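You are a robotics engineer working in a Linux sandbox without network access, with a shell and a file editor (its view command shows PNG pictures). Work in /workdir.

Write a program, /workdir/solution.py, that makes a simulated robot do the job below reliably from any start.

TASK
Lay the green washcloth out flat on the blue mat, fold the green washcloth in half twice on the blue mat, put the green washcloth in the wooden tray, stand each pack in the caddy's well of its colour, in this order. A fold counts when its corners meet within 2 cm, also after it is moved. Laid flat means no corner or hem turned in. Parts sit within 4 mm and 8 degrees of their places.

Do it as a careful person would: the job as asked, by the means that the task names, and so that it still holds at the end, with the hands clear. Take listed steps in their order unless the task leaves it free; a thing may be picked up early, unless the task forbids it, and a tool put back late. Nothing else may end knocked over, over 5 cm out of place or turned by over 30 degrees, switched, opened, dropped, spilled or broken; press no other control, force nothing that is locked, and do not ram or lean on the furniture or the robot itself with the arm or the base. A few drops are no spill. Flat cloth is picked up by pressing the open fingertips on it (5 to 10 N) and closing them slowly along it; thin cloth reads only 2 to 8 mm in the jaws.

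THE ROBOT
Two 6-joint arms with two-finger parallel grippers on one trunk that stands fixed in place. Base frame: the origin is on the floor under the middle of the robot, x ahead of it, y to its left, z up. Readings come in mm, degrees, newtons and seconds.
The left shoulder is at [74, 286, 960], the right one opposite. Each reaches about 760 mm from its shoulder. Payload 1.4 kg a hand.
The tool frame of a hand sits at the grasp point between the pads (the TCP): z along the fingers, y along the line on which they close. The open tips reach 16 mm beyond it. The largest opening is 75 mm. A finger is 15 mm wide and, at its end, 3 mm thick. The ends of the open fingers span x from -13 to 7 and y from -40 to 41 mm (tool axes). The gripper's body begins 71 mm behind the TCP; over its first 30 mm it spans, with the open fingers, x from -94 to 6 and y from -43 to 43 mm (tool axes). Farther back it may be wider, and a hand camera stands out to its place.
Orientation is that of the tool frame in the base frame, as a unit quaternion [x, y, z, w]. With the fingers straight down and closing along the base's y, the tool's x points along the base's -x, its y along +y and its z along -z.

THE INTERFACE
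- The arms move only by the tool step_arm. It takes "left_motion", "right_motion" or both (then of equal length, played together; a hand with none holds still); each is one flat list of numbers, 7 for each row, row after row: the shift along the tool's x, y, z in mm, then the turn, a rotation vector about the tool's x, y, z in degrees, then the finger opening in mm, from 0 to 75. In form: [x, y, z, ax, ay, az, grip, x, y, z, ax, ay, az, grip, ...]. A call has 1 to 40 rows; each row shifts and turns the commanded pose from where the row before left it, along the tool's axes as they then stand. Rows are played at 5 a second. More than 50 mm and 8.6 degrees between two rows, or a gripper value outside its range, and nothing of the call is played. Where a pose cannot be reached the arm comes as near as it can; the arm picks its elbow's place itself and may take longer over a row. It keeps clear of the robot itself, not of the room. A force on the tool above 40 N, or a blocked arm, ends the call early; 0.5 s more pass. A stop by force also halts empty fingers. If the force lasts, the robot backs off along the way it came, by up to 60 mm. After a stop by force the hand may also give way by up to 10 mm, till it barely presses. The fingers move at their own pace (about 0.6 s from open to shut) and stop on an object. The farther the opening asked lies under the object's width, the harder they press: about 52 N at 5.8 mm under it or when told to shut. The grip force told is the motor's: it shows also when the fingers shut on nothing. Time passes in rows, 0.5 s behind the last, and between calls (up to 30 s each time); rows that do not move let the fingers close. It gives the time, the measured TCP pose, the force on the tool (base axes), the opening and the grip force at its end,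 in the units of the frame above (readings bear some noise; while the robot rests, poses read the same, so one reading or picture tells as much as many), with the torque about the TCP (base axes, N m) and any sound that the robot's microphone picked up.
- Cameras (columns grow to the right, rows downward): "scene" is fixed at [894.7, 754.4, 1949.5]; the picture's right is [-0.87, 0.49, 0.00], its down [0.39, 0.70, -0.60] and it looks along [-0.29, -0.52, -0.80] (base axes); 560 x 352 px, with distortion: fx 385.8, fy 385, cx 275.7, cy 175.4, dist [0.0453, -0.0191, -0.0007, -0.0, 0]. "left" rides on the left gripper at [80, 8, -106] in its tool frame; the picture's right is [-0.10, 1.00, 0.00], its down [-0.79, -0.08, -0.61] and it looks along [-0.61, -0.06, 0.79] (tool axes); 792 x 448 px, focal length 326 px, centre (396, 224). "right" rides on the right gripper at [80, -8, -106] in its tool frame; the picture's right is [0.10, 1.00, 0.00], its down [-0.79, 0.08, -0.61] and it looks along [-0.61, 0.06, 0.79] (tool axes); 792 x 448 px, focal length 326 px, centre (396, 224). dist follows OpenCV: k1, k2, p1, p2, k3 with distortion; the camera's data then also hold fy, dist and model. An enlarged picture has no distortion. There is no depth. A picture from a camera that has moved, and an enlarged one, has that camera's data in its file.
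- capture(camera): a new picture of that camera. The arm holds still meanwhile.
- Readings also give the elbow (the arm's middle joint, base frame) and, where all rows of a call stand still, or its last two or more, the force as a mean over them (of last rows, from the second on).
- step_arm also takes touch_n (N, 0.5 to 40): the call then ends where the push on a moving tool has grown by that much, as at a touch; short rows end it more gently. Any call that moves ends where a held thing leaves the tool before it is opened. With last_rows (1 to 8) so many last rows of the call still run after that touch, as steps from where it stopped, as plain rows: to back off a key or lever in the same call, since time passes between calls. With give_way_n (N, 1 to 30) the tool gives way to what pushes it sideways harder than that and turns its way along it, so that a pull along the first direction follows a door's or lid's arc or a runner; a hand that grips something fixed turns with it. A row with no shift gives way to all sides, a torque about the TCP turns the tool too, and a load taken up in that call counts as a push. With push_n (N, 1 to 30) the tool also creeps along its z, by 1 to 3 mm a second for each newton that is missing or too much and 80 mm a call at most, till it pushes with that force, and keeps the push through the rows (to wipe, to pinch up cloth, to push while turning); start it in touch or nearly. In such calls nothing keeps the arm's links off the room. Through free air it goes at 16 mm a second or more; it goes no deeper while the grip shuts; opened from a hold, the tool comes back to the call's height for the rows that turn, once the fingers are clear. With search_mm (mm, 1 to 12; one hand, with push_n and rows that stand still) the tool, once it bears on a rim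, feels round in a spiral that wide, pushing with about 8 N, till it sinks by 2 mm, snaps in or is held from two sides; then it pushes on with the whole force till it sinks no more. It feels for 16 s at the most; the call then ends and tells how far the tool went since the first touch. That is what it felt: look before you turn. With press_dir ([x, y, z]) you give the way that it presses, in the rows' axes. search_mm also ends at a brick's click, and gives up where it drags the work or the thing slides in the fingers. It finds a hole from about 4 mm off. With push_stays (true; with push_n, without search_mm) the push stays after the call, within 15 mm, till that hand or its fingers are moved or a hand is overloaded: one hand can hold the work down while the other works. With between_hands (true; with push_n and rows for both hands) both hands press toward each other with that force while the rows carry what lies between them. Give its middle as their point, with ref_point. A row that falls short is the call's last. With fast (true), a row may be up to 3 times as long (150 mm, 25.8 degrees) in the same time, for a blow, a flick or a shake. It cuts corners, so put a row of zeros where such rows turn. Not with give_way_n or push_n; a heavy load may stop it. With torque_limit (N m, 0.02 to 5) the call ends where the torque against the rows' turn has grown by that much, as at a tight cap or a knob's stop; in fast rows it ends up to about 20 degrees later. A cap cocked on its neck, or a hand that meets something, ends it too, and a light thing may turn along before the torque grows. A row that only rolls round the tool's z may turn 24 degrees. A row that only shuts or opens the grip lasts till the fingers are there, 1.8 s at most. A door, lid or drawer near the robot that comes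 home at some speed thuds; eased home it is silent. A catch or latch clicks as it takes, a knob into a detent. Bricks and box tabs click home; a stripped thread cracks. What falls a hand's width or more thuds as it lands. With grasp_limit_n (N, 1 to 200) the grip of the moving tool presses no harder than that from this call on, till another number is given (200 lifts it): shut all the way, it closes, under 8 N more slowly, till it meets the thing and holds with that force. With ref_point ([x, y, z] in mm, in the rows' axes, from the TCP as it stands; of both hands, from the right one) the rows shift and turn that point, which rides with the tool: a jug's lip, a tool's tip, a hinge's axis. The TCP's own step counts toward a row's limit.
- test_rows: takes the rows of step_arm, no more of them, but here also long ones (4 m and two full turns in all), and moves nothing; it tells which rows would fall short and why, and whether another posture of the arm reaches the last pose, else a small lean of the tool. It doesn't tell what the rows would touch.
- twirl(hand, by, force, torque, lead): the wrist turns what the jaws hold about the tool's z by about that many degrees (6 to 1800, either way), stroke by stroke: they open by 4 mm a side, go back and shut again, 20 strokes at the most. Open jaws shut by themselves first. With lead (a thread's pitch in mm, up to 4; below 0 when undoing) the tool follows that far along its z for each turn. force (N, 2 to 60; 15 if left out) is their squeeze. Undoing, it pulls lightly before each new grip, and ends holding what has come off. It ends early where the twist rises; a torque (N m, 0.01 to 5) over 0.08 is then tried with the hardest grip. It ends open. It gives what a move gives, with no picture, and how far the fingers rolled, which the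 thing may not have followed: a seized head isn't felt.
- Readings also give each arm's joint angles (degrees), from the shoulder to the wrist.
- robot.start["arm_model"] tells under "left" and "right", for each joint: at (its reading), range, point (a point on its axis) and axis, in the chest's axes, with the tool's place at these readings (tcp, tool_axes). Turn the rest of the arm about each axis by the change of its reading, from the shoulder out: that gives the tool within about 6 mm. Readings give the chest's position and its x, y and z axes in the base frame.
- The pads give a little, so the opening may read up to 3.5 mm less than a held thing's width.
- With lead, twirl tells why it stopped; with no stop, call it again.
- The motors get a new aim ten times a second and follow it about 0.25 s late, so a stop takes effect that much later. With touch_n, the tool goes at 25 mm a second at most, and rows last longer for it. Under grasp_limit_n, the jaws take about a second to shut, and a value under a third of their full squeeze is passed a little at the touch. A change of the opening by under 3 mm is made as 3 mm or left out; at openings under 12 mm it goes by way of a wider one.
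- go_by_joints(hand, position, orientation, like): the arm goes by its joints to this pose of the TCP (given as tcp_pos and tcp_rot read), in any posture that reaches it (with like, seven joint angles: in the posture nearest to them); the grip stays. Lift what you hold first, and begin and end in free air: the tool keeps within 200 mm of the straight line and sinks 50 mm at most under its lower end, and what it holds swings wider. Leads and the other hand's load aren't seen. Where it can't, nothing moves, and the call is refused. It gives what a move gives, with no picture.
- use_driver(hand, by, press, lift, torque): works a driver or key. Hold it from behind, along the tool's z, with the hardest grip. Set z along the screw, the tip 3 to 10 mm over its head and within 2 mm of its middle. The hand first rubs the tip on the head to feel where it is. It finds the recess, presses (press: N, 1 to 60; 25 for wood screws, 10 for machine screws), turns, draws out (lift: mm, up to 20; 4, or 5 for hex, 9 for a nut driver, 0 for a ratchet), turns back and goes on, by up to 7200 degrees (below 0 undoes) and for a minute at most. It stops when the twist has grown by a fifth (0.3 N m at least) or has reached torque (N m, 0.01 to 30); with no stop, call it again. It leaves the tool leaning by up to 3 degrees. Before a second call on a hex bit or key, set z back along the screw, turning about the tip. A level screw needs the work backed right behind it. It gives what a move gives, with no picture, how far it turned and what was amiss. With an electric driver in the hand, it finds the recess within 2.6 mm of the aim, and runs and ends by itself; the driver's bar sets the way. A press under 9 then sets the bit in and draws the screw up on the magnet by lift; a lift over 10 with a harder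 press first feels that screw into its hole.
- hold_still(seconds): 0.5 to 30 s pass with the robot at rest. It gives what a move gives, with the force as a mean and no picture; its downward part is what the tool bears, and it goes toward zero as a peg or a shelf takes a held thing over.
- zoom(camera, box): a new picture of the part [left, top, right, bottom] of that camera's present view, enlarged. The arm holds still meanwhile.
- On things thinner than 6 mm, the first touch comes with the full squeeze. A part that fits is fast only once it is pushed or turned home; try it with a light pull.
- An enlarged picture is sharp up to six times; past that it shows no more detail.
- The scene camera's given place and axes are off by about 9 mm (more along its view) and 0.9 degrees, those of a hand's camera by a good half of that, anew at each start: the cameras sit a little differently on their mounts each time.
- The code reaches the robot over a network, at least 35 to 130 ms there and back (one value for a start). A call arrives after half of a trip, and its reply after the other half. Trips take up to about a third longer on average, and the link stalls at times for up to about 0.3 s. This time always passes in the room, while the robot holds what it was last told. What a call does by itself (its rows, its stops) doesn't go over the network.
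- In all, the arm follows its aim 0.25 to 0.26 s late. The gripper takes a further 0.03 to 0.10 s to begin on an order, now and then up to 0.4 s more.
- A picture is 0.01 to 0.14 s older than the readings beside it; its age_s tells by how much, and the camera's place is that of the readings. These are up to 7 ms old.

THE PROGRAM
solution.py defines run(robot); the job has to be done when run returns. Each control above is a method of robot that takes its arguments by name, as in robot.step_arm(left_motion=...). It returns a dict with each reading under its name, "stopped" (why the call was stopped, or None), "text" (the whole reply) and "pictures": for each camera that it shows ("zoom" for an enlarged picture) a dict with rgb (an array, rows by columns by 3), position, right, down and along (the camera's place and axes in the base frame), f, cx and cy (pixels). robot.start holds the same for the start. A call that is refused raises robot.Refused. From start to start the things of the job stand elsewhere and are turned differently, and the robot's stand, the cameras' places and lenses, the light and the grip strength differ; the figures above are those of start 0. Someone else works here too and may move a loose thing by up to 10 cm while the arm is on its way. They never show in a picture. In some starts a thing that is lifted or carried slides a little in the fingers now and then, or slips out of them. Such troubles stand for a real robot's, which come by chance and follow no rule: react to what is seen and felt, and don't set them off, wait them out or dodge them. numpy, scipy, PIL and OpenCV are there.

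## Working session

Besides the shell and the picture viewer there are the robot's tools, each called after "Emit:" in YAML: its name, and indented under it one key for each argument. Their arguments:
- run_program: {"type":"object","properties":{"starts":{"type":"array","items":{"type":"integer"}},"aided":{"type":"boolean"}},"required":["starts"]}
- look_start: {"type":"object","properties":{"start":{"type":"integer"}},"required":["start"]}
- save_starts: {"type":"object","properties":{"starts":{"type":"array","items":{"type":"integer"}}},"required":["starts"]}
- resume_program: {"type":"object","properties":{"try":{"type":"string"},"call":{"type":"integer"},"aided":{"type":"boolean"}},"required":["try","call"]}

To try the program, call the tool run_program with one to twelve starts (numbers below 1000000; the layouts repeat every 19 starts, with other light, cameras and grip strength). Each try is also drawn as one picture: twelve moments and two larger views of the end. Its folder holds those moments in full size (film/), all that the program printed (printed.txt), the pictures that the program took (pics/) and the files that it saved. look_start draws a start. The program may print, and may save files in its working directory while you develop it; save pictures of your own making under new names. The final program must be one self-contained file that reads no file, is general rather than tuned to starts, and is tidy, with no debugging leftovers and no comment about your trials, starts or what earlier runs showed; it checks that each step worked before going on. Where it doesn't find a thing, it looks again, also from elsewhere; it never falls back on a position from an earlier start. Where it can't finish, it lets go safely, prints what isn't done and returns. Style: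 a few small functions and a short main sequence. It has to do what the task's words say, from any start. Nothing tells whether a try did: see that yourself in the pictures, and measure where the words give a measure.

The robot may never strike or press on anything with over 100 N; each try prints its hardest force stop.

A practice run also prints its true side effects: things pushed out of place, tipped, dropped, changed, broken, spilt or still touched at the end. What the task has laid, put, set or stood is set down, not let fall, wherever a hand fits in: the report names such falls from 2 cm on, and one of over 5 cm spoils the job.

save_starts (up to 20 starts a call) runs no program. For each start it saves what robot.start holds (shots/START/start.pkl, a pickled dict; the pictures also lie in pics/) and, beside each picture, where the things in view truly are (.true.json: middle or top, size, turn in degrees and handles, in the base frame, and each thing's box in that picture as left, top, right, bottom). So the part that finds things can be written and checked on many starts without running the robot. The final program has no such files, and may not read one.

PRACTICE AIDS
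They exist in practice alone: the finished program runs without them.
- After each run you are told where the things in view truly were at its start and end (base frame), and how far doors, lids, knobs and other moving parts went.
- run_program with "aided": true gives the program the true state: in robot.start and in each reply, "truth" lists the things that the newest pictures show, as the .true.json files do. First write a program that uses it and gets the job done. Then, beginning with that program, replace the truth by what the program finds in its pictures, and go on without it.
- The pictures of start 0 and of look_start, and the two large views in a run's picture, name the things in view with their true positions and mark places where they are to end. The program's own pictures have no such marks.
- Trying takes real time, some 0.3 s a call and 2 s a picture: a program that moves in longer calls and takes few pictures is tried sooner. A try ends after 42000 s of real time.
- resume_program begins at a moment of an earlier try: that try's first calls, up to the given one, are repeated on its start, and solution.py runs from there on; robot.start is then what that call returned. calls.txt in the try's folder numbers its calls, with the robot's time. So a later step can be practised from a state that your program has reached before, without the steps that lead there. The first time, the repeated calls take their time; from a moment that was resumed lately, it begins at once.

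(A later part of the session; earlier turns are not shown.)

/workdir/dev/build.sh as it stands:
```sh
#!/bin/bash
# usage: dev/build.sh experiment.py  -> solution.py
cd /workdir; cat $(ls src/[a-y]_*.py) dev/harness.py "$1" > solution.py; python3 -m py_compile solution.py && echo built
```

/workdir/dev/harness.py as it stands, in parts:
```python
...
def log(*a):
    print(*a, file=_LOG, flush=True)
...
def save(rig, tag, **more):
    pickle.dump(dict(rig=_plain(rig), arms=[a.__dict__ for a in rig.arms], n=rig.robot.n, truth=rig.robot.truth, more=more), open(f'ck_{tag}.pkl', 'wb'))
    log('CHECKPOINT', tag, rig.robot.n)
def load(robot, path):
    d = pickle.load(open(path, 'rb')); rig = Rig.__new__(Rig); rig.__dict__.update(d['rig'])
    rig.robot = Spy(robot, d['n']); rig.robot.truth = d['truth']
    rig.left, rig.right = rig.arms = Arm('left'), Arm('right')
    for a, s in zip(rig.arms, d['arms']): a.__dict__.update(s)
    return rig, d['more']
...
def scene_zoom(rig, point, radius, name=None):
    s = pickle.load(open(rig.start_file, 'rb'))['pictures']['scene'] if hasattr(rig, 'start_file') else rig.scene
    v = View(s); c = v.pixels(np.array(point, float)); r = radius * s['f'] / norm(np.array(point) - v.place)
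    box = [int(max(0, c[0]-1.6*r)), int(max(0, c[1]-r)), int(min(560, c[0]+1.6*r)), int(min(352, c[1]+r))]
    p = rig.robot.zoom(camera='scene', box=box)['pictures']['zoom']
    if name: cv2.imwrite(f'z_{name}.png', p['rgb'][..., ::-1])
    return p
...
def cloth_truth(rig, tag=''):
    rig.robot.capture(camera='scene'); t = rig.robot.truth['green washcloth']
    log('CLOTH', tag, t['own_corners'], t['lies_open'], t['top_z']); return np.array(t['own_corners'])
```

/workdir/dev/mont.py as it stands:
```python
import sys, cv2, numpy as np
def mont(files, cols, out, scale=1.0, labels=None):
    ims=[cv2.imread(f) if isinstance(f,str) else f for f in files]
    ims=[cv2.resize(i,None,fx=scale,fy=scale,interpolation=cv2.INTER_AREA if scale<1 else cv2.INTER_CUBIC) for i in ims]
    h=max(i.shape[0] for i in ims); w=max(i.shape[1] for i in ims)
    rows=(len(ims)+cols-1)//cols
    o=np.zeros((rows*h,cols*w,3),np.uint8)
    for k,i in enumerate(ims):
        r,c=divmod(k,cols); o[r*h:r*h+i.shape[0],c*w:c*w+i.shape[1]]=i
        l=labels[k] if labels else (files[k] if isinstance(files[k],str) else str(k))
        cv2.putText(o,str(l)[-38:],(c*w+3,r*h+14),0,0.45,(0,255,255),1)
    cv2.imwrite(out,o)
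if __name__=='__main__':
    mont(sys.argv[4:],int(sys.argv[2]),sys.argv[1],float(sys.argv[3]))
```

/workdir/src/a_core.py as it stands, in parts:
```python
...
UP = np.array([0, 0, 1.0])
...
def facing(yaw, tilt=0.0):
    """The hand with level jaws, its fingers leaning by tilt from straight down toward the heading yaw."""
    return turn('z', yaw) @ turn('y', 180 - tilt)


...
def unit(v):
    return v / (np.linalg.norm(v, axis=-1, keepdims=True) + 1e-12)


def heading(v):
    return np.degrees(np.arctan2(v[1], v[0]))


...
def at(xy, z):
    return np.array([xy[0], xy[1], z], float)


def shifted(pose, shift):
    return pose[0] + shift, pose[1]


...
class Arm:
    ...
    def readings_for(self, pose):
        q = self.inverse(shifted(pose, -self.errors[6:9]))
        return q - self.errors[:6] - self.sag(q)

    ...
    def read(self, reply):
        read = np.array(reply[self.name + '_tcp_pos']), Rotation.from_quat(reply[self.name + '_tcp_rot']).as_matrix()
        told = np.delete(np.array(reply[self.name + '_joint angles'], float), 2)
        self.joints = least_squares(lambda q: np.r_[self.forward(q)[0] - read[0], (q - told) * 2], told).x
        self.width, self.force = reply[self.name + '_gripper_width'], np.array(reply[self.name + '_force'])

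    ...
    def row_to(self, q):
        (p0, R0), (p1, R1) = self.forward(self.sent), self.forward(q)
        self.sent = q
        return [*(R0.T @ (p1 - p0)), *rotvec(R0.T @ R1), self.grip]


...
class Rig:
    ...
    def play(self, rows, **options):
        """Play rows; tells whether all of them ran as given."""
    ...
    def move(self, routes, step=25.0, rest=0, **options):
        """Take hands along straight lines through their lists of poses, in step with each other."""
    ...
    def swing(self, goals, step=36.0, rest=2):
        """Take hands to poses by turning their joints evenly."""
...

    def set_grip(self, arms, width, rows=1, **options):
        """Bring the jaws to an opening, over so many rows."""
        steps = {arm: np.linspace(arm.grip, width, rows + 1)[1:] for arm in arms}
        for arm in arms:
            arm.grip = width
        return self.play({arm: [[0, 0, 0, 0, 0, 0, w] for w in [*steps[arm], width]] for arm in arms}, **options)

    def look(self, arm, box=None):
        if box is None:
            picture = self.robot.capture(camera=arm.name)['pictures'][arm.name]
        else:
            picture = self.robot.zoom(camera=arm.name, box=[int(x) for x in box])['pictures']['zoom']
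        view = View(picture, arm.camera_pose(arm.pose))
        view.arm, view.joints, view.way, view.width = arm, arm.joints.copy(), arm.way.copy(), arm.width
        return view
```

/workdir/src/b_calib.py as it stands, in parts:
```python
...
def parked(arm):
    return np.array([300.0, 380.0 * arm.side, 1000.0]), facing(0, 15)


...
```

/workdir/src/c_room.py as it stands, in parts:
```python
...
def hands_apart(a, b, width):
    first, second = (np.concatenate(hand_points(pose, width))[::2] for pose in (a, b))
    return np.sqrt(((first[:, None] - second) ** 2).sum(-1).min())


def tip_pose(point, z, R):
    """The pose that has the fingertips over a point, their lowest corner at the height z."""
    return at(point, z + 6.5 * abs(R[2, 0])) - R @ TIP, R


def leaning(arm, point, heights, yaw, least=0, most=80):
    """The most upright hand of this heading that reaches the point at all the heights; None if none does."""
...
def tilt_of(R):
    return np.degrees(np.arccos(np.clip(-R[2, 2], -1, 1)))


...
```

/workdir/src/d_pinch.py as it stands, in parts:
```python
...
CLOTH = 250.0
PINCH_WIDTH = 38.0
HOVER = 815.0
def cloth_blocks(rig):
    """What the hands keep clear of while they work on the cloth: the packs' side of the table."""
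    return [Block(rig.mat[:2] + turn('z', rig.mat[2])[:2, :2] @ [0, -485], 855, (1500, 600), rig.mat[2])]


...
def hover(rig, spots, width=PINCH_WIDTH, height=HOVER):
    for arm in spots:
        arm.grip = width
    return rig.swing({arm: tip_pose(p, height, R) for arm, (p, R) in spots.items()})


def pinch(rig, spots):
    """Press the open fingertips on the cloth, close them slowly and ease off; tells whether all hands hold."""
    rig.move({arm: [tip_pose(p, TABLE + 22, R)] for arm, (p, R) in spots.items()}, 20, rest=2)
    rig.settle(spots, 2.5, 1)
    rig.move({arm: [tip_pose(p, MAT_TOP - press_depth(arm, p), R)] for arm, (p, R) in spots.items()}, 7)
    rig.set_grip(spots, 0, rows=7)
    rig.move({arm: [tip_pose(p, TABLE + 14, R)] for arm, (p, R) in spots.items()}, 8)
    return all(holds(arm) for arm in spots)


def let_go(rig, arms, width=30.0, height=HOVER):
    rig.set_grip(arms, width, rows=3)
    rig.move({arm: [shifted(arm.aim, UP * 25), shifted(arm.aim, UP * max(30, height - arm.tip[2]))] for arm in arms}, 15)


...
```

View /workdir/dev/m1.png

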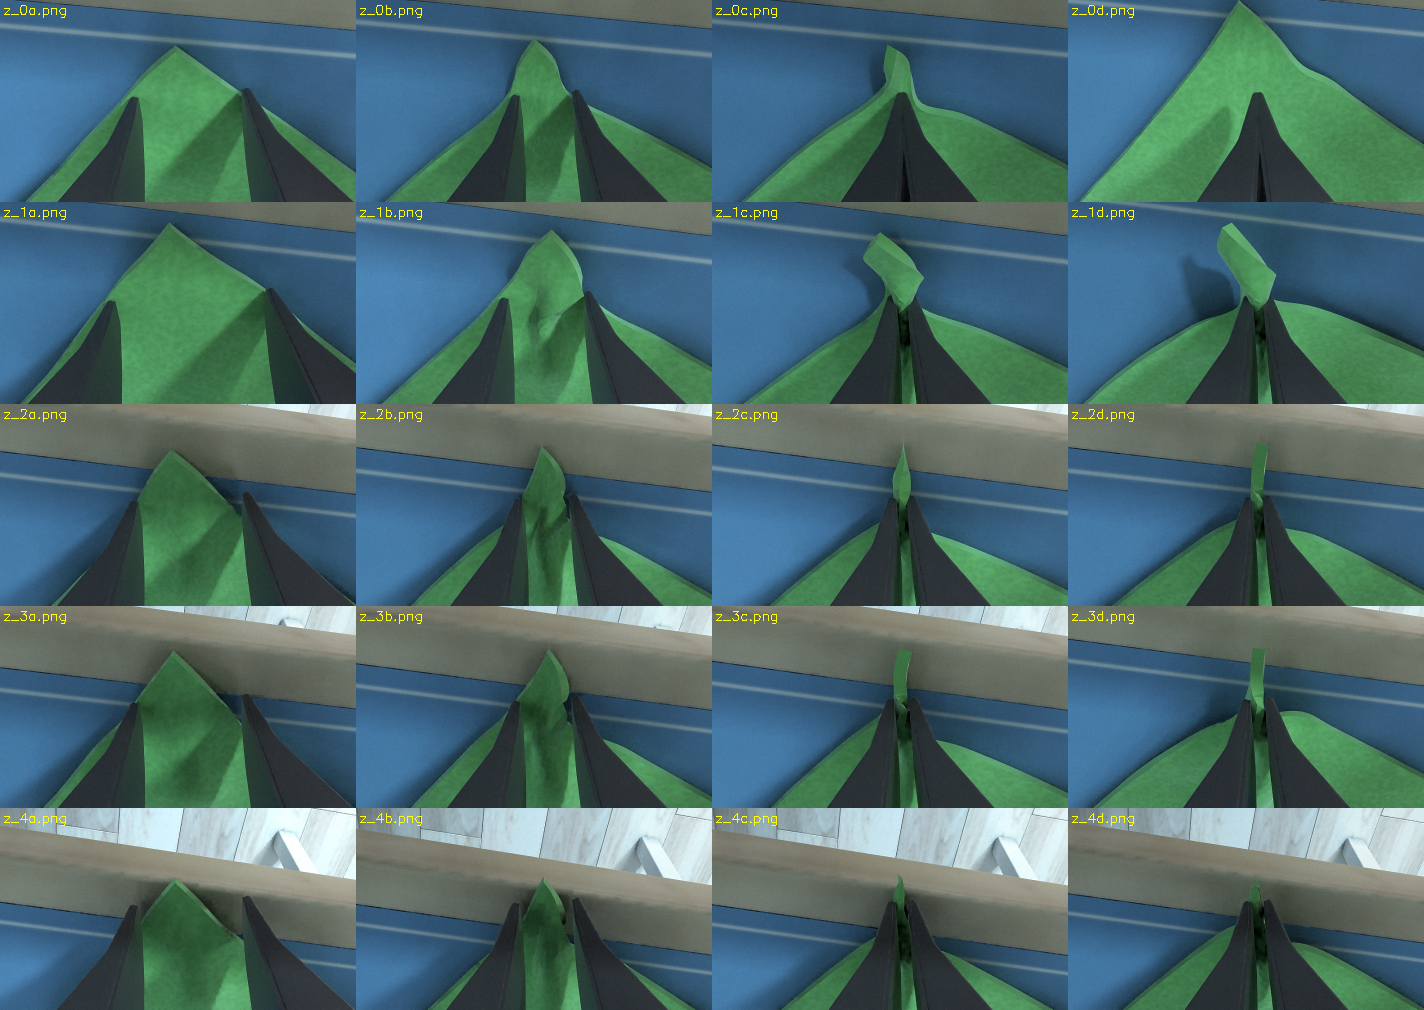

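```bash
cd /workdir
cat > dev/e7.py <<'E'
import re
def run(robot):
    rig,_=load(robot,'/workdir/runs/010_start16/ck_dragged.pkl'); L,R=rig.arms; m=rig.mat[:2]; bl=cloth_blocks(rig)
    # how near may the hands come?
    for x,z,yl,yr,t in [(350,830,0,0,0),(350,830,-20,20,0),(350,830,-45,45,0),(350,830,20,-20,0),(350,830,45,-45,0),(560,830,-20,20,30),(560,830,0,0,30),(500,980,-20,20,40),(350,830,-90,90,25)]:
        goal={L:tip_pose([x,150],z,facing(yl,t)),R:tip_pose([x,-150],z,facing(yr,t))}
        rows={}
        for a in (L,R):
            keep=a.sent.copy(); q0=a.readings_for(goal[a])
            rows[a]=[a.row_to(q0)]+[a.row_to(a.readings_for(shifted(goal[a],np.array([0,-a.side*5.*k,0])))) for k in range(1,30)]
            a.sent=keep
        rep=robot.test_rows(left_motion=[float(v) for r in rows[L] for v in r],right_motion=[float(v) for r in rows[R] for v in r])
        k=re.search(r'row (\d+)',rep['text']); k=int(k.group(1)) if k else 30
        P={a:shifted(goal[a],np.array([0,-a.side*5.*(k-1),0])) for a in (L,R)}
        log((x,z,yl,yr,t),'sep',300-10*(k-1),'apart',hands_apart(P[L],P[R],30),rep['text'][:160])
    def shot(n,c=m): scene_zoom(rig,at(c,760),230,n); return cloth_truth(rig,n)[:,:2]+rig.off
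    C=cloth_truth(rig)[:,:2]+rig.off
    def spot(a,i,yaw):
        inw=unit(unit(C[(i+1)%4]-C[i])+unit(C[(i-1)%4]-C[i])); p=C[i]+22*inw
        return p,leaning(a,p,[HOVER,735],yaw)
    nrm=heading(C[3]-C[2])-90
    s={L:spot(L,3,nrm-15),R:spot(R,2,nrm+15)}; hover(rig,s,50); log('pinch',pinch(rig,s),L.width,R.width)
    save(rig,'two')
    yc=m[1]+20; x0=m[0]-190
    def both(x,z,half=108):
        out={}
        for a in (L,R):
            p=np.array([x,yc+a.side*half]); out[a]=tip_pose(p,z,leaning(a,p,[z],-15*a.side))
        return out
    def go(*ws,**k):
        P=[both(*w) for w in ws]; rig.move({a:[p[a] for p in P] for a in (L,R)},**k)
    rig.move({a:[tip_pose(s[a][0],800,s[a][1])] for a in (L,R)})
    go((x0+100,880),(x0+150,1010),rest=2); shot('c')
    go((x0+270,1005),(x0+270,975),(x0+170,870),(x0+60,785),(x0+17,760),(x0+17,748),rest=1); shot('d')
    save(rig,'down')
    let_go(rig,[L,R]); rig.swing({a:parked(a) for a in (L,R)}); shot('e'); save(rig,'laid')
E
dev/build.sh dev/e7.py
```

```text
built
```

Emit:
resume_program:
  try: "runs/010_start16"
  call: 47
  aided: true

```text
start 16: the program ran to its end; ended at 118 s after 28 calls; force stops 0; side effects: none; picture: runs/012_start16/film.png
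truly, at the start (base frame, mm): green washcloth middle [380.0, 353.0, 755.0], its own corners [[462.0, 366.0, 768.0], [461.0, 292.0, 743.0], [399.0, 230.0, 744.0], [268.0, 425.0, 744.0]], 46% lying open; blue mat top [478.0, 0.0, 741.0], turned -90.0 degrees; towel basket top [656.0, 335.0, 745.0], turned -91.0 degrees; baby shampoo bottle middle [414.0, -330.0, 795.0], turned 126.0 degrees; hair rinse bottle middle [488.0, -473.0, 790.0], turned -93.0 degrees; curl spray can middle [316.0, -247.0, 792.0], turned 177.0 degrees; hair butter jar middle [385.0, -432.0, 767.0], turned 98.0 degrees; scalp oil bottle middle [385.0, -230.0, 775.0], turned -68.0 degrees; hair foam bottle middle [333.0, -312.0, 782.0], turned 85.0 degrees; white hair wash caddy middle [538.0, -310.0, 755.0], turned -90.0 degrees
truly, at the end (base frame, mm): green washcloth middle [413.0, 26.0, 744.0], its own corners [[527.0, 167.0, 744.0], [547.0, -91.0, 744.0], [294.0, -112.0, 746.0], [274.0, 137.0, 744.0]], 99% lying open; blue mat top [478.0, 0.0, 741.0], turned -90.0 degrees; towel basket top [656.0, 335.0, 745.0], turned -91.0 degrees; baby shampoo bottle middle [414.0, -330.0, 795.0], turned 126.0 degrees; hair rinse bottle middle [488.0, -473.0, 790.0], turned -93.0 degrees; curl spray can middle [316.0, -247.0, 792.0], turned 177.0 degrees; hair butter jar middle [385.0, -432.0, 767.0], turned 98.0 degrees; scalp oil bottle middle [385.0, -230.0, 775.0], turned -68.0 degrees; hair foam bottle middle [333.0, -312.0, 782.0], turned 85.0 degrees; white hair wash caddy middle [538.0, -310.0, 755.0], turned -90.0 degrees; yellow toddler t-shirt middle [497.0, 642.0, 760.0], its own corners (two of the hem, then the upper outer ends) [[452.0, 663.0, 741.0], [484.0, 659.0, 742.0],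 [435.0, 672.0, 743.0], [527.0, 588.0, 741.0]], the middle of its top edge [504.0, 711.0, 742.0], 28% lying open; wooden tray middle [656.0, 335.0, 760.0], turned -91.0 degrees
```

```bash
cd /workdir; cd runs/012_start16; grep -v -e zoom -e capture log.txt | cut -c1-250; python3 ../../dev/mont.py ../../dev/m1.png 3 0.85 z_c.png z_d.png z_e.png
```

```text
(350, 830, 0, 0, 0) sep 10 apart 1.0 every row is in reach
(350, 830, -20, 20, 0) sep 10 apart 0.6069774885271602 every row is in reach
(350, 830, -45, 45, 0) sep 10 apart 1.2964784771022195 every row is in reach
(350, 830, 20, -20, 0) sep 10 apart 0.03255582308050009 every row is in reach
(350, 830, 45, -45, 0) sep 10 apart 1.888294686568323 every row is in reach
(560, 830, -20, 20, 30) sep 80 apart 0.07064050644062547 left hand would fall short: row 23 (row 23: the arm would meet the other arm; short by 5.0 mm and 0.0 degrees; another posture of the arm reaches the last pose)
(560, 830, 0, 0, 30) sep 10 apart 1.0 every row is in reach
(500, 980, -20, 20, 40) sep 60 apart 4.507197014108457 left hand would fall short: row 25 (row 25: the arm would meet the other arm; short by 5.0 mm and 0.0 degrees; another posture of the arm reaches the last pose)
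(350, 830, -90, 90, 25) sep 70 apart 10.790792473861885 left hand would fall short: row 24 (row 24: the arm would meet the other arm; short by 5.0 mm and 0.0 degrees; another posture of the arm reaches the last pose)
CLOTH  [[414.0, 267.0, 743.0], [574.0, 77.0, 745.0], [483.0, -93.0, 748.0], [278.0, 55.0, 745.0]] 0.85 768.0
  #49 t=76.7 rt=2.1 step_arm 17  l:[294.1, 53.3, 832.0] F[-1.1, 1.2, 0.2] w49.6 r:[476.1, -63.6, 838.9] F[-0.9, 0.1, 0.0] w49.6
  #50 t=78.5 rt=1.0 step_arm 5  l:[295.4, 52.0, 780.6] F[-0.8, 0.9, -0.9] w49.6 r:[474.5, -65.5, 781.7] F[1.4, 1.7, -0.6] w49.6
  #51 t=79.8 rt=0.8 step_arm 3  r:[475.5, -63.7, 782.1] F[0.1, 0.8, 0.5] w49.6
  #52 t=81.4 rt=2.4 step_arm 5  l:[295.4, 51.3, 761.1] F[-0.6, 2.8, 6.8] w49.6 r:[474.8, -63.8, 760.6] F[-0.9, -0.4, 4.1] w49.6
  #53 t=94.4 rt=37.6 step_arm 8  l:[308.6, 37.5, 761.5] F[0.7, -0.1, 5.7] w3.7 r:[469.0, -61.9, 759.8] F[-2.4, 0.3, 5.1] w6.5
  #54 t=95.6 rt=5.0 step_arm 3  l:[307.8, 40.3, 776.6] F[1.2, -1.9, -1.8] w3.7 r:[469.1, -60.7, 770.9] F[-1.0, 1.1, -0.8] w6.1
pinch True 3.7 6.1
CHECKPOINT two 54
  #55 t=96.6 rt=3.3 step_arm 2  l:[307.2, 41.3, 822.9] F[0.5, -0.3, -0.9] w3.7 r:[469.5, -59.8, 817.9] F[0.0, 1.8, -0.8] w6.1
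  #56 t=100.8 rt=14.1 step_arm 18  l:[434.3, 118.2, 1031.0] F[1.3, -2.2, 0.5] w3.4 r:[429.4, -74.1, 1034.3] F[-1.1, 1.7, 1.1] w4.1
CLOTH c [[553.0, 132.0, 845.0], [477.0, -98.0, 830.0], [417.0, -83.0, 1018.0], [409.0, 125.0, 1017.0]] 0.24 1035.0
  #59 t=106.3 rt=20.0 step_arm 23  l:[305.4, 110.7, 763.5] F[0.1, -1.5, 1.2] w3.4 r:[298.7, -71.6, 765.4] F[-0.3, 0.8, 1.1] w4.1
CLOTH d [[526.0, 167.0, 744.0], [542.0, -92.0, 745.0], [290.0, -84.0, 756.0], [281.0, 123.0, 759.0]] 0.86 766.0
CHECKPOINT down 61
  #62 t=112.7 rt=13.9 step_arm 4  l:[299.3, 116.8, 760.3] F[0.7, 0.0, 1.4] w29.9 r:[294.4, -78.6, 762.2] F[0.2, 0.0, 0.3] w30.3
  #63 t=114.5 rt=3.0 step_arm 6  l:[300.7, 117.4, 835.1] F[0.2, 0.5, -1.3] w29.9 r:[297.5, -76.4, 836.3] F[-0.8, 0.7, 0.3] w30.3
  #64 t=117.8 rt=1.4 step_arm 13  l:[312.2, 380.9, 1005.5] F[-0.9, -1.2, -0.1] w29.9 r:[309.9, -386.9, 1005.0] F[0.4, -0.1, 0.9] w30.3
CLOTH e [[527.0, 167.0, 744.0], [547.0, -91.0, 744.0], [294.0, -112.0, 746.0], [274.0, 137.0, 744.0]] 0.99 750.0
CHECKPOINT laid 66
```

View /workdir/dev/m1.png

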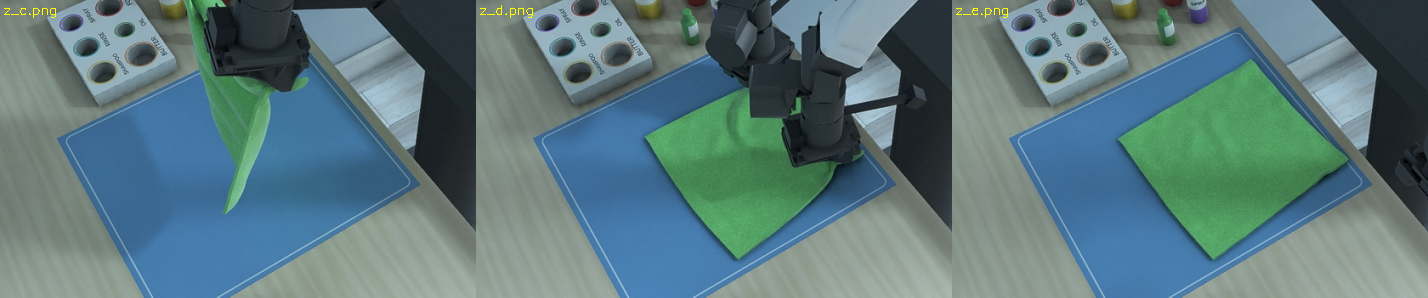

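```bash
cd /workdir
tail -32 runs/012_start16/calls.txt | cut -c1-60 | tr '\n' ';'
python3 - <<'E'
import re
p='/workdir/src/a_core.py'; s=open(p).read()
old=s[s.index("    def set_grip"):s.index("    def look")]
new='''    def set_grip(self, arms, width, rows=1, **options):
        """Bring the jaws to an opening, evenly over so many rows."""
        steps = {arm: np.linspace(arm.grip, width, rows + 1)[1:] for arm in arms}
        for arm in arms:
            arm.grip = width
        sway = 0.1 * (-1) ** np.arange(rows + rows % 2)     # rows that do not move would each wait for the fingers
        return self.play({arm: [[0, 0, z, 0, 0, 0, w] for z, w in zip([*sway, 0], [*steps[arm], width, width])]
                          for arm in arms}, **options)

'''
open(p,'w').write(s.replace(old,new))
p='/workdir/src/d_pinch.py'; s=open(p).read()
s=s.replace("rig.set_grip(spots, 0, rows=7)","rig.set_grip(spots, 0, rows=12)").replace("PINCH_WIDTH = 38.0","PINCH_WIDTH = 50.0")
open(p,'w').write(s)
E
cat > dev/e8.py <<'E'
def run(robot):
    rig,_=load(robot,'/workdir/runs/012_start16/ck_laid.pkl'); L,R=rig.arms; m=rig.mat[:2]; bl=cloth_blocks(rig)
    def shot(n,c=m-[60,-20],r=170): scene_zoom(rig,at(c,760),r,n); return cloth_truth(rig,n)[:,:2]+rig.off
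    C=cloth_truth(rig)[:,:2]+rig.off
    def inner(i,d=22):
        return C[i]+d*unit(unit(C[(i+1)%4]-C[i])+unit(C[(i-1)%4]-C[i]))
    nrm=heading(C[0]+C[1]-C[2]-C[3])
    P={L:(inner(0),inner(3)),R:(inner(1),inner(2))}
    s={a:(P[a][0],leaning(a,P[a][0],[HOVER,735],nrm)) for a in P}; log([tilt_of(v[1]) for v in s.values()])
    hover(rig,s); log('pinch',pinch(rig,s),L.width,R.width); shot('a'); rig.look(L); rig.look(R)
    save(rig,'f1pinch')
    def arc(ts):
        out={}
        for a in P:
            out[a]=[]
            for t in ts:
                u=(1-np.cos(np.pi*t))/2; p=P[a][0]+(P[a][1]-P[a][0])*u; z=752+90*np.sin(np.pi*t)
                out[a].append(tip_pose(p,z,leaning(a,p,[z],nrm+15*a.side*t,least=int(20*t))))
        return out
    rig.move(arc([.1,.2,.3,.4,.5]),15); shot('b')
    rig.move(arc([.6,.7,.8,.9,1]),15,rest=1); shot('c'); rig.look(L); rig.look(R); log(L.tip,R.tip,P)
    save(rig,'f1down')
    rig.set_grip([L,R],40,rows=6); shot('d'); rig.look(L)
    rig.move({a:[shifted(a.aim,UP*60)] for a in P},15); shot('e')
    rig.swing({a:parked(a) for a in (L,R)}); shot('f'); save(rig,'fold1')
E
dev/build.sh dev/e8.py
```

```text
44 66.3 s step_arm;45 71.5 s step_arm;46 71.6 s zoom;47 71.7 s capture;48 71.8 s test_rows;49 71.9 s test_rows;50 72.0 s test_rows;51 72.1 s test_rows;52 72.2 s test_rows;53 72.3 s test_rows;54 72.4 s test_rows;55 72.5 s test_rows;56 72.6 s test_rows;57 72.7 s capture;58 76.7 s step_arm;59 78.5 s step_arm;60 79.8 s step_arm;61 81.4 s step_arm;62 94.4 s step_arm;63 95.6 s step_arm;64 96.6 s step_arm;65 100.8 s step_arm;66 100.9 s zoom;67 101.0 s capture;68 106.3 s step_arm;69 106.4 s zoom;70 106.5 s capture;71 112.7 s step_arm;72 114.5 s step_arm;73 117.8 s step_arm;74 117.9 s zoom;75 118.0 s capture;built
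```

Emit:
resume_program:
  try: "runs/012_start16"
  call: 75
  aided: true

```text
start 16: the program ran to its end; ended at 155 s after 31 calls; force stops 0; side effects: none; picture: runs/013_start16/film.png
truly, at the start (base frame, mm): green washcloth middle [380.0, 353.0, 755.0], its own corners [[462.0, 366.0, 768.0], [461.0, 292.0, 743.0], [399.0, 230.0, 744.0], [268.0, 425.0, 744.0]], 46% lying open; blue mat top [478.0, 0.0, 741.0], turned -90.0 degrees; towel basket top [656.0, 335.0, 745.0], turned -91.0 degrees; baby shampoo bottle middle [414.0, -330.0, 795.0], turned 126.0 degrees; hair rinse bottle middle [488.0, -473.0, 790.0], turned -93.0 degrees; curl spray can middle [316.0, -247.0, 792.0], turned 177.0 degrees; hair butter jar middle [385.0, -432.0, 767.0], turned 98.0 degrees; scalp oil bottle middle [385.0, -230.0, 775.0], turned -68.0 degrees; hair foam bottle middle [333.0, -312.0, 782.0], turned 85.0 degrees; white hair wash caddy middle [538.0, -310.0, 755.0], turned -90.0 degrees
truly, at the end (base frame, mm): green washcloth middle [331.0, 22.0, 749.0], its own corners [[299.0, 152.0, 758.0], [328.0, -98.0, 761.0], [302.0, -114.0, 744.0], [274.0, 140.0, 744.0]], 44% lying open; blue mat top [478.0, 0.0, 741.0], turned -90.0 degrees; towel basket top [656.0, 335.0, 745.0], turned -91.0 degrees; baby shampoo bottle middle [414.0, -330.0, 795.0], turned 126.0 degrees; hair rinse bottle middle [488.0, -473.0, 790.0], turned -93.0 degrees; curl spray can middle [316.0, -247.0, 792.0], turned 177.0 degrees; hair butter jar middle [385.0, -432.0, 767.0], turned 98.0 degrees; scalp oil bottle middle [385.0, -230.0, 775.0], turned -68.0 degrees; hair foam bottle middle [333.0, -312.0, 782.0], turned 85.0 degrees; white hair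 wash caddy middle [538.0, -310.0, 755.0], turned -90.0 degrees; yellow toddler t-shirt middle [497.0, 642.0, 760.0], its own corners (two of the hem, then the upper outer ends) [[452.0, 663.0, 741.0], [484.0, 659.0, 742.0], [435.0, 672.0, 743.0], [527.0, 588.0, 741.0]], the middle of its top edge [504.0, 711.0, 742.0], 28% lying open; wooden tray middle [656.0, 335.0, 760.0], turned -91.0 degrees
```

```bash
cd /workdir; cd $(ls -d runs/* | tail -1); grep -v -e zoom -e capture log.txt | cut -c1-250; python3 ../../dev/mont.py ../../dev/m1.png 3 0.85 z_[a-f].png; ls pics | grep png | tr '\n' ' '
```

```text
CLOTH  [[527.0, 167.0, 744.0], [547.0, -91.0, 744.0], [294.0, -112.0, 746.0], [274.0, 137.0, 744.0]] 0.99 750.0
[np.float64(0.0), np.float64(9.000000000000023)]
  #68 t=122.2 rt=1.9 step_arm 17  l:[514.2, 148.3, 836.6] F[1.8, -0.2, 0.6] w50.0 r:[523.4, -71.6, 840.2] F[-4.1, -1.5, -0.3] w50.3
  #69 t=123.8 rt=0.8 step_arm 5  l:[513.3, 147.2, 781.2] F[-1.2, 0.6, -1.2] w50.0 r:[524.4, -70.8, 781.1] F[-1.6, -0.1, -0.5] w50.3
  #70 t=125.0 rt=0.6 step_arm 3  r:[524.5, -72.3, 780.3] F[3.3, 1.3, 0.4] w50.3
  #71 t=126.6 rt=2.7 step_arm 5  l:[514.7, 145.7, 758.6] F[2.1, -0.5, 6.1] w49.6 r:[525.6, -70.6, 762.9] F[2.1, 0.3, 7.4] w50.3
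  #72 t=136.5 rt=27.2 step_arm 13  l:[515.7, 135.1, 759.2] F[-1.4, -0.9, 4.0] w4.1 r:[527.6, -58.7, 763.1] F[-1.5, -0.3, 4.4] w4.8
  #73 t=137.7 rt=3.6 step_arm 3  l:[514.1, 135.9, 771.9] F[-0.3, -2.1, -1.5] w4.1 r:[524.6, -60.9, 776.2] F[-1.6, 0.6, -0.6] w4.4
pinch True 4.1 4.4
CLOTH a [[527.0, 139.0, 759.0], [542.0, -64.0, 769.0], [302.0, -117.0, 745.0], [275.0, 140.0, 744.0]] 0.94 772.0
CHECKPOINT f1pinch 77
  #78 t=141.7 rt=10.1 step_arm 14  l:[400.2, 122.4, 863.2] F[2.0, -1.8, -0.9] w4.1 r:[413.2, -70.5, 863.3] F[2.3, 1.9, 0.7] w4.4
CLOTH b [[415.0, 131.0, 852.0], [432.0, -77.0, 856.0], [303.0, -115.0, 745.0], [275.0, 140.0, 744.0]] 0.54 864.0
  #81 t=144.9 rt=10.0 step_arm 14  l:[288.7, 105.1, 789.6] F[1.1, -1.7, -0.3] w4.1 r:[301.1, -77.2, 789.1] F[-0.1, 1.0, 1.1] w4.4 left hand out of reach, approached as far as the arm can: row 12 (row 12: the arm would meet the robot's body; short by 
CLOTH c [[307.0, 121.0, 781.0], [324.0, -88.0, 784.0], [303.0, -115.0, 745.0], [275.0, 140.0, 744.0]] 0.42 792.0
[283.8 117.2 772.5] [299.6 -83.9 770.2] {<<run_path>.Arm object at 0x7faeeae55160>: (array([500.5, 152. ]), array([278.5, 125.1])), <<run_path>.Arm object at 0x7faefdbe8550>: (array([517.7, -74.7]), array([295.7, -93.2]))}
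CHECKPOINT f1down 85
  #86 t=148.3 rt=6.6 step_arm 7  l:[284.3, 114.8, 785.2] F[-0.3, 0.2, 0.7] w40.1 r:[298.6, -86.1, 785.3] F[-0.2, 0.6, 0.3] w40.5
CLOTH d [[299.0, 145.0, 777.0], [328.0, -98.0, 761.0], [302.0, -114.0, 744.0], [274.0, 140.0, 744.0]] 0.44 777.0
  #90 t=150.1 rt=2.8 step_arm 4  l:[283.3, 112.5, 845.7] F[-0.2, -0.9, -0.6] w40.1 r:[297.9, -85.7, 845.7] F[-0.1, -0.4, -0.6] w40.5
CLOTH e [[299.0, 152.0, 758.0], [328.0, -98.0, 761.0], [302.0, -114.0, 744.0], [274.0, 140.0, 744.0]] 0.44 769.0
  #93 t=151.1 rt=0.5 go_by_joints  {'hand': 'left', 'position': [291.9912102718453, 101.820919126587, 858.4354867082833], 'orientation': [-0.16500539843954268, 0.9699695043854079, -0.02720466509913128, 0.176613377876587]}
  #94 t=151.9 rt=0.5 go_by_joints  {'hand': 'right', 'position': [304.33725437229526, -73.41642532878417, 857.4679903781791], 'orientation': [0.06751817365645944, 0.9795158384584219, 0.03631704132064115, 0.18620174796415204]}
  #95 t=155.1 rt=1.8 step_arm 13  l:[311.3, 383.2, 1006.2] F[-0.2, 0.2, -0.1] w40.1 r:[308.6, -384.3, 1005.1] F[1.8, 0.3, 0.9] w40.5
CLOTH f [[299.0, 152.0, 758.0], [328.0, -98.0, 761.0], [302.0, -114.0, 744.0], [274.0, 140.0, 744.0]] 0.44 769.0
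CHECKPOINT fold1 97
095_scene.png 096_scene.png 105_zoom.png 106_scene.png 107_left.png 108_right.png 110_zoom.png 111_scene.png 113_zoom.png 114_scene.png 115_left.png 116_right.png 118_zoom.png 119_scene.png 120_left.png 122_zoom.png 123_scene.png 127_zoom.png 128_scene.png 
```

View /workdir/dev/m1.png

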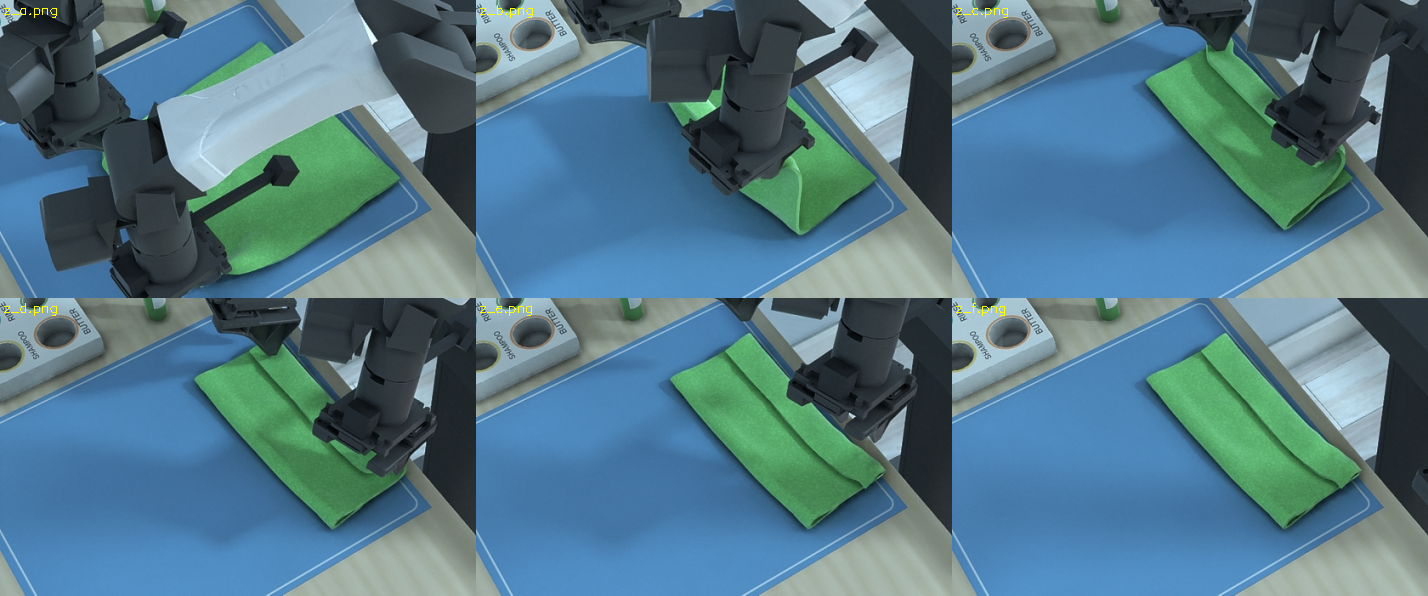

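```bash
cd /workdir
cat > dev/e9.py <<'E'
def run(robot):
    rig,_=load(robot,'/workdir/runs/012_start16/ck_laid.pkl'); L,R=rig.arms; m=rig.mat[:2]; bl=cloth_blocks(rig)
    def shot(n,c=m-[40,-20],r=170): scene_zoom(rig,at(c,770),r,n); return cloth_truth(rig,n)[:,:2]+rig.off
    C=cloth_truth(rig)[:,:2]+rig.off
    ml,mr=(C[0]+C[3])/2,(C[1]+C[2])/2; u=unit(mr-ml); fwd=np.array([-u[1],u[0]])
    P={L:ml+u*20,R:mr-u*20}
    s={L:(P[L],facing(heading(u),15)),R:(P[R],facing(heading(-u),15))}
    log('apart',hands_apart(tip_pose(P[L],741,s[L][1]),tip_pose(P[R],741,s[R][1]),55))
    hover(rig,s,56); log('pinch',pinch(rig,s),L.width,R.width); shot('a'); rig.look(L); rig.look(R)
    save(rig,'f1pinch')
    def go(*ws,**k): rig.move({a:[tip_pose(P[a]+fwd*d,z,s[a][1]) for d,z in ws] for a in P},**k)
    go((0,800),(-20,880),step=15,rest=2); shot('b'); rig.look(L)
    go((-10,862),(40,845),step=12); shot('c')
    go((90,800),(130,762),(140,752),step=15,rest=1); shot('d'); rig.look(L)
    save(rig,'f1down')
    rig.set_grip([L,R],30,rows=4)
    rig.move({a:[shifted(a.aim,at(fwd*10,0)+UP*20),shifted(a.aim,at(fwd*10,0)+UP*70)] for a in P},15); shot('e')
    rig.swing({a:parked(a) for a in (L,R)}); shot('f'); save(rig,'fold1')
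E
dev/build.sh dev/e9.py
```

```text
built
```

Emit:
resume_program:
  try: "runs/012_start16"
  call: 75
  aided: true

```text
start 16: the program ran to its end; ended at 162 s after 29 calls; force stops 0; side effects: none; picture: runs/014_start16/film.png
truly, at the start (base frame, mm): green washcloth middle [380.0, 353.0, 755.0], its own corners [[462.0, 366.0, 768.0], [461.0, 292.0, 743.0], [399.0, 230.0, 744.0], [268.0, 425.0, 744.0]], 46% lying open; blue mat top [478.0, 0.0, 741.0], turned -90.0 degrees; towel basket top [656.0, 335.0, 745.0], turned -91.0 degrees; baby shampoo bottle middle [414.0, -330.0, 795.0], turned 126.0 degrees; hair rinse bottle middle [488.0, -473.0, 790.0], turned -93.0 degrees; curl spray can middle [316.0, -247.0, 792.0], turned 177.0 degrees; hair butter jar middle [385.0, -432.0, 767.0], turned 98.0 degrees; scalp oil bottle middle [385.0, -230.0, 775.0], turned -68.0 degrees; hair foam bottle middle [333.0, -312.0, 782.0], turned 85.0 degrees; white hair wash caddy middle [538.0, -310.0, 755.0], turned -90.0 degrees
truly, at the end (base frame, mm): green washcloth middle [484.0, 11.0, 747.0], its own corners [[462.0, 154.0, 744.0], [393.0, -93.0, 745.0], [395.0, -103.0, 751.0], [452.0, 146.0, 750.0]], 53% lying open; blue mat top [478.0, 0.0, 741.0], turned -90.0 degrees; towel basket top [656.0, 335.0, 745.0], turned -91.0 degrees; baby shampoo bottle middle [414.0, -330.0, 795.0], turned 126.0 degrees; hair rinse bottle middle [488.0, -473.0, 790.0], turned -93.0 degrees; curl spray can middle [316.0, -247.0, 792.0], turned 177.0 degrees; hair butter jar middle [385.0, -432.0, 767.0], turned 98.0 degrees; scalp oil bottle middle [385.0, -230.0, 775.0], turned -68.0 degrees; hair foam bottle middle [333.0, -312.0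, 782.0], turned 85.0 degrees; white hair wash caddy middle [538.0, -310.0, 755.0], turned -90.0 degrees; yellow toddler t-shirt middle [497.0, 642.0, 760.0], its own corners (two of the hem, then the upper outer ends) [[452.0, 663.0, 741.0], [484.0, 659.0, 742.0], [435.0, 672.0, 743.0], [527.0, 588.0, 741.0]], the middle of its top edge [504.0, 711.0, 742.0], 28% lying open; wooden tray middle [656.0, 335.0, 760.0], turned -91.0 degrees
```

```bash
cd /workdir; cd $(ls -d runs/* | tail -1); grep -v -e zoom -e capture log.txt | cut -c1-250; python3 ../../dev/mont.py ../../dev/m1.png 3 0.85 z_[a-f].png; ls pics | grep png | tr '\n' ' '
```

```text
CLOTH  [[527.0, 167.0, 744.0], [547.0, -91.0, 744.0], [294.0, -112.0, 746.0], [274.0, 137.0, 744.0]] 0.99 750.0
apart 73.06944642401635
  #68 t=122.8 rt=2.5 step_arm 20  l:[403.8, 130.1, 836.7] F[0.4, 0.3, 0.5] w55.8 r:[416.5, -77.7, 836.9] F[-0.5, 0.3, 0.0] w56.4
  #69 t=124.4 rt=0.8 step_arm 5  l:[400.1, 130.6, 781.0] F[-1.2, 0.8, -1.0] w55.8 r:[415.3, -76.6, 782.5] F[-0.2, 0.4, -0.7] w56.4
  #70 t=125.6 rt=0.8 step_arm 3  l:[405.2, 127.4, 783.9] F[-0.3, -0.7, 0.5] w55.8
  #71 t=127.2 rt=3.2 step_arm 5  l:[399.8, 128.8, 761.5] F[-1.2, 0.7, 7.1] w55.8 r:[414.5, -77.0, 763.6] F[0.1, -0.7, 6.8] w56.4
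  #72 t=137.7 rt=35.4 step_arm 13  l:[407.0, 125.4, 762.2] F[-0.3, 1.5, 6.9] w4.4 r:[421.2, -73.0, 764.0] F[-0.2, -0.9, 7.5] w7.5
  #73 t=138.9 rt=4.7 step_arm 3  l:[402.5, 127.4, 774.4] F[-0.3, -0.1, 0.1] w4.4 r:[418.4, -74.0, 777.7] F[0.6, 0.2, -1.3] w6.8
pinch True 4.4 6.8
CLOTH a [[501.0, 168.0, 744.0], [533.0, -88.0, 745.0], [323.0, -113.0, 746.0], [302.0, 143.0, 744.0]] 0.83 776.0
CHECKPOINT f1pinch 77
  #78 t=142.3 rt=10.1 step_arm 12  l:[380.2, 129.0, 902.4] F[-1.0, 0.5, -0.2] w4.4 r:[396.7, -79.2, 902.4] F[-1.8, -0.3, -0.8] w6.8
CLOTH b [[392.0, 157.0, 779.0], [419.0, -95.0, 768.0], [407.0, -107.0, 782.0], [374.0, 148.0, 781.0]] 0.11 904.0
  #82 t=144.7 rt=4.8 step_arm 7  l:[443.1, 137.0, 865.0] F[-2.5, 0.6, 0.9] w4.4 r:[458.8, -76.8, 867.1] F[-2.6, -0.3, -0.4] w6.8
CLOTH c [[437.0, 159.0, 744.0], [435.0, -97.0, 744.0], [434.0, -107.0, 751.0], [421.0, 150.0, 744.0]] 0.17 867.0
  #85 t=147.7 rt=12.2 step_arm 11  l:[543.4, 145.2, 775.7] F[-1.7, -0.2, -0.2] w4.4 r:[562.3, -68.9, 778.6] F[-2.6, -0.4, 0.8] w6.8
CLOTH d [[445.0, 163.0, 744.0], [451.0, -96.0, 745.0], [457.0, -105.0, 750.0], [439.0, 152.0, 749.0]] 0.45 778.0
CHECKPOINT f1down 88
  #89 t=154.6 rt=16.2 step_arm 5  l:[544.6, 144.9, 774.3] F[0.2, 0.8, -0.3] w29.6 r:[561.4, -69.7, 776.8] F[-2.3, -0.2, 0.8] w30.3
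  #90 t=156.8 rt=5.2 step_arm 8  l:[552.9, 146.5, 844.7] F[-0.5, 0.2, -0.1] w29.6 r:[501.0, -98.9, 774.4] F[1.0, 0.3, -0.9] w30.3
CLOTH e [[462.0, 154.0, 744.0], [393.0, -93.0, 745.0], [395.0, -103.0, 751.0], [452.0, 146.0, 750.0]] 0.51 777.0
  #93 t=161.7 rt=4.6 step_arm 20  l:[313.5, 383.2, 1003.5] F[-1.0, 0.3, -0.1] w29.6 r:[307.2, -385.6, 1003.2] F[0.0, 0.9, 0.4] w30.3
CLOTH f [[462.0, 154.0, 744.0], [393.0, -93.0, 745.0], [395.0, -103.0, 751.0], [452.0, 146.0, 750.0]] 0.53 756.0
CHECKPOINT fold1 95
096_scene.png 097_scene.png 106_zoom.png 107_scene.png 108_left.png 109_right.png 111_zoom.png 112_scene.png 113_left.png 115_zoom.png 116_scene.png 118_zoom.png 119_scene.png 120_left.png 124_zoom.png 125_scene.png 127_zoom.png 128_scene.png 
```

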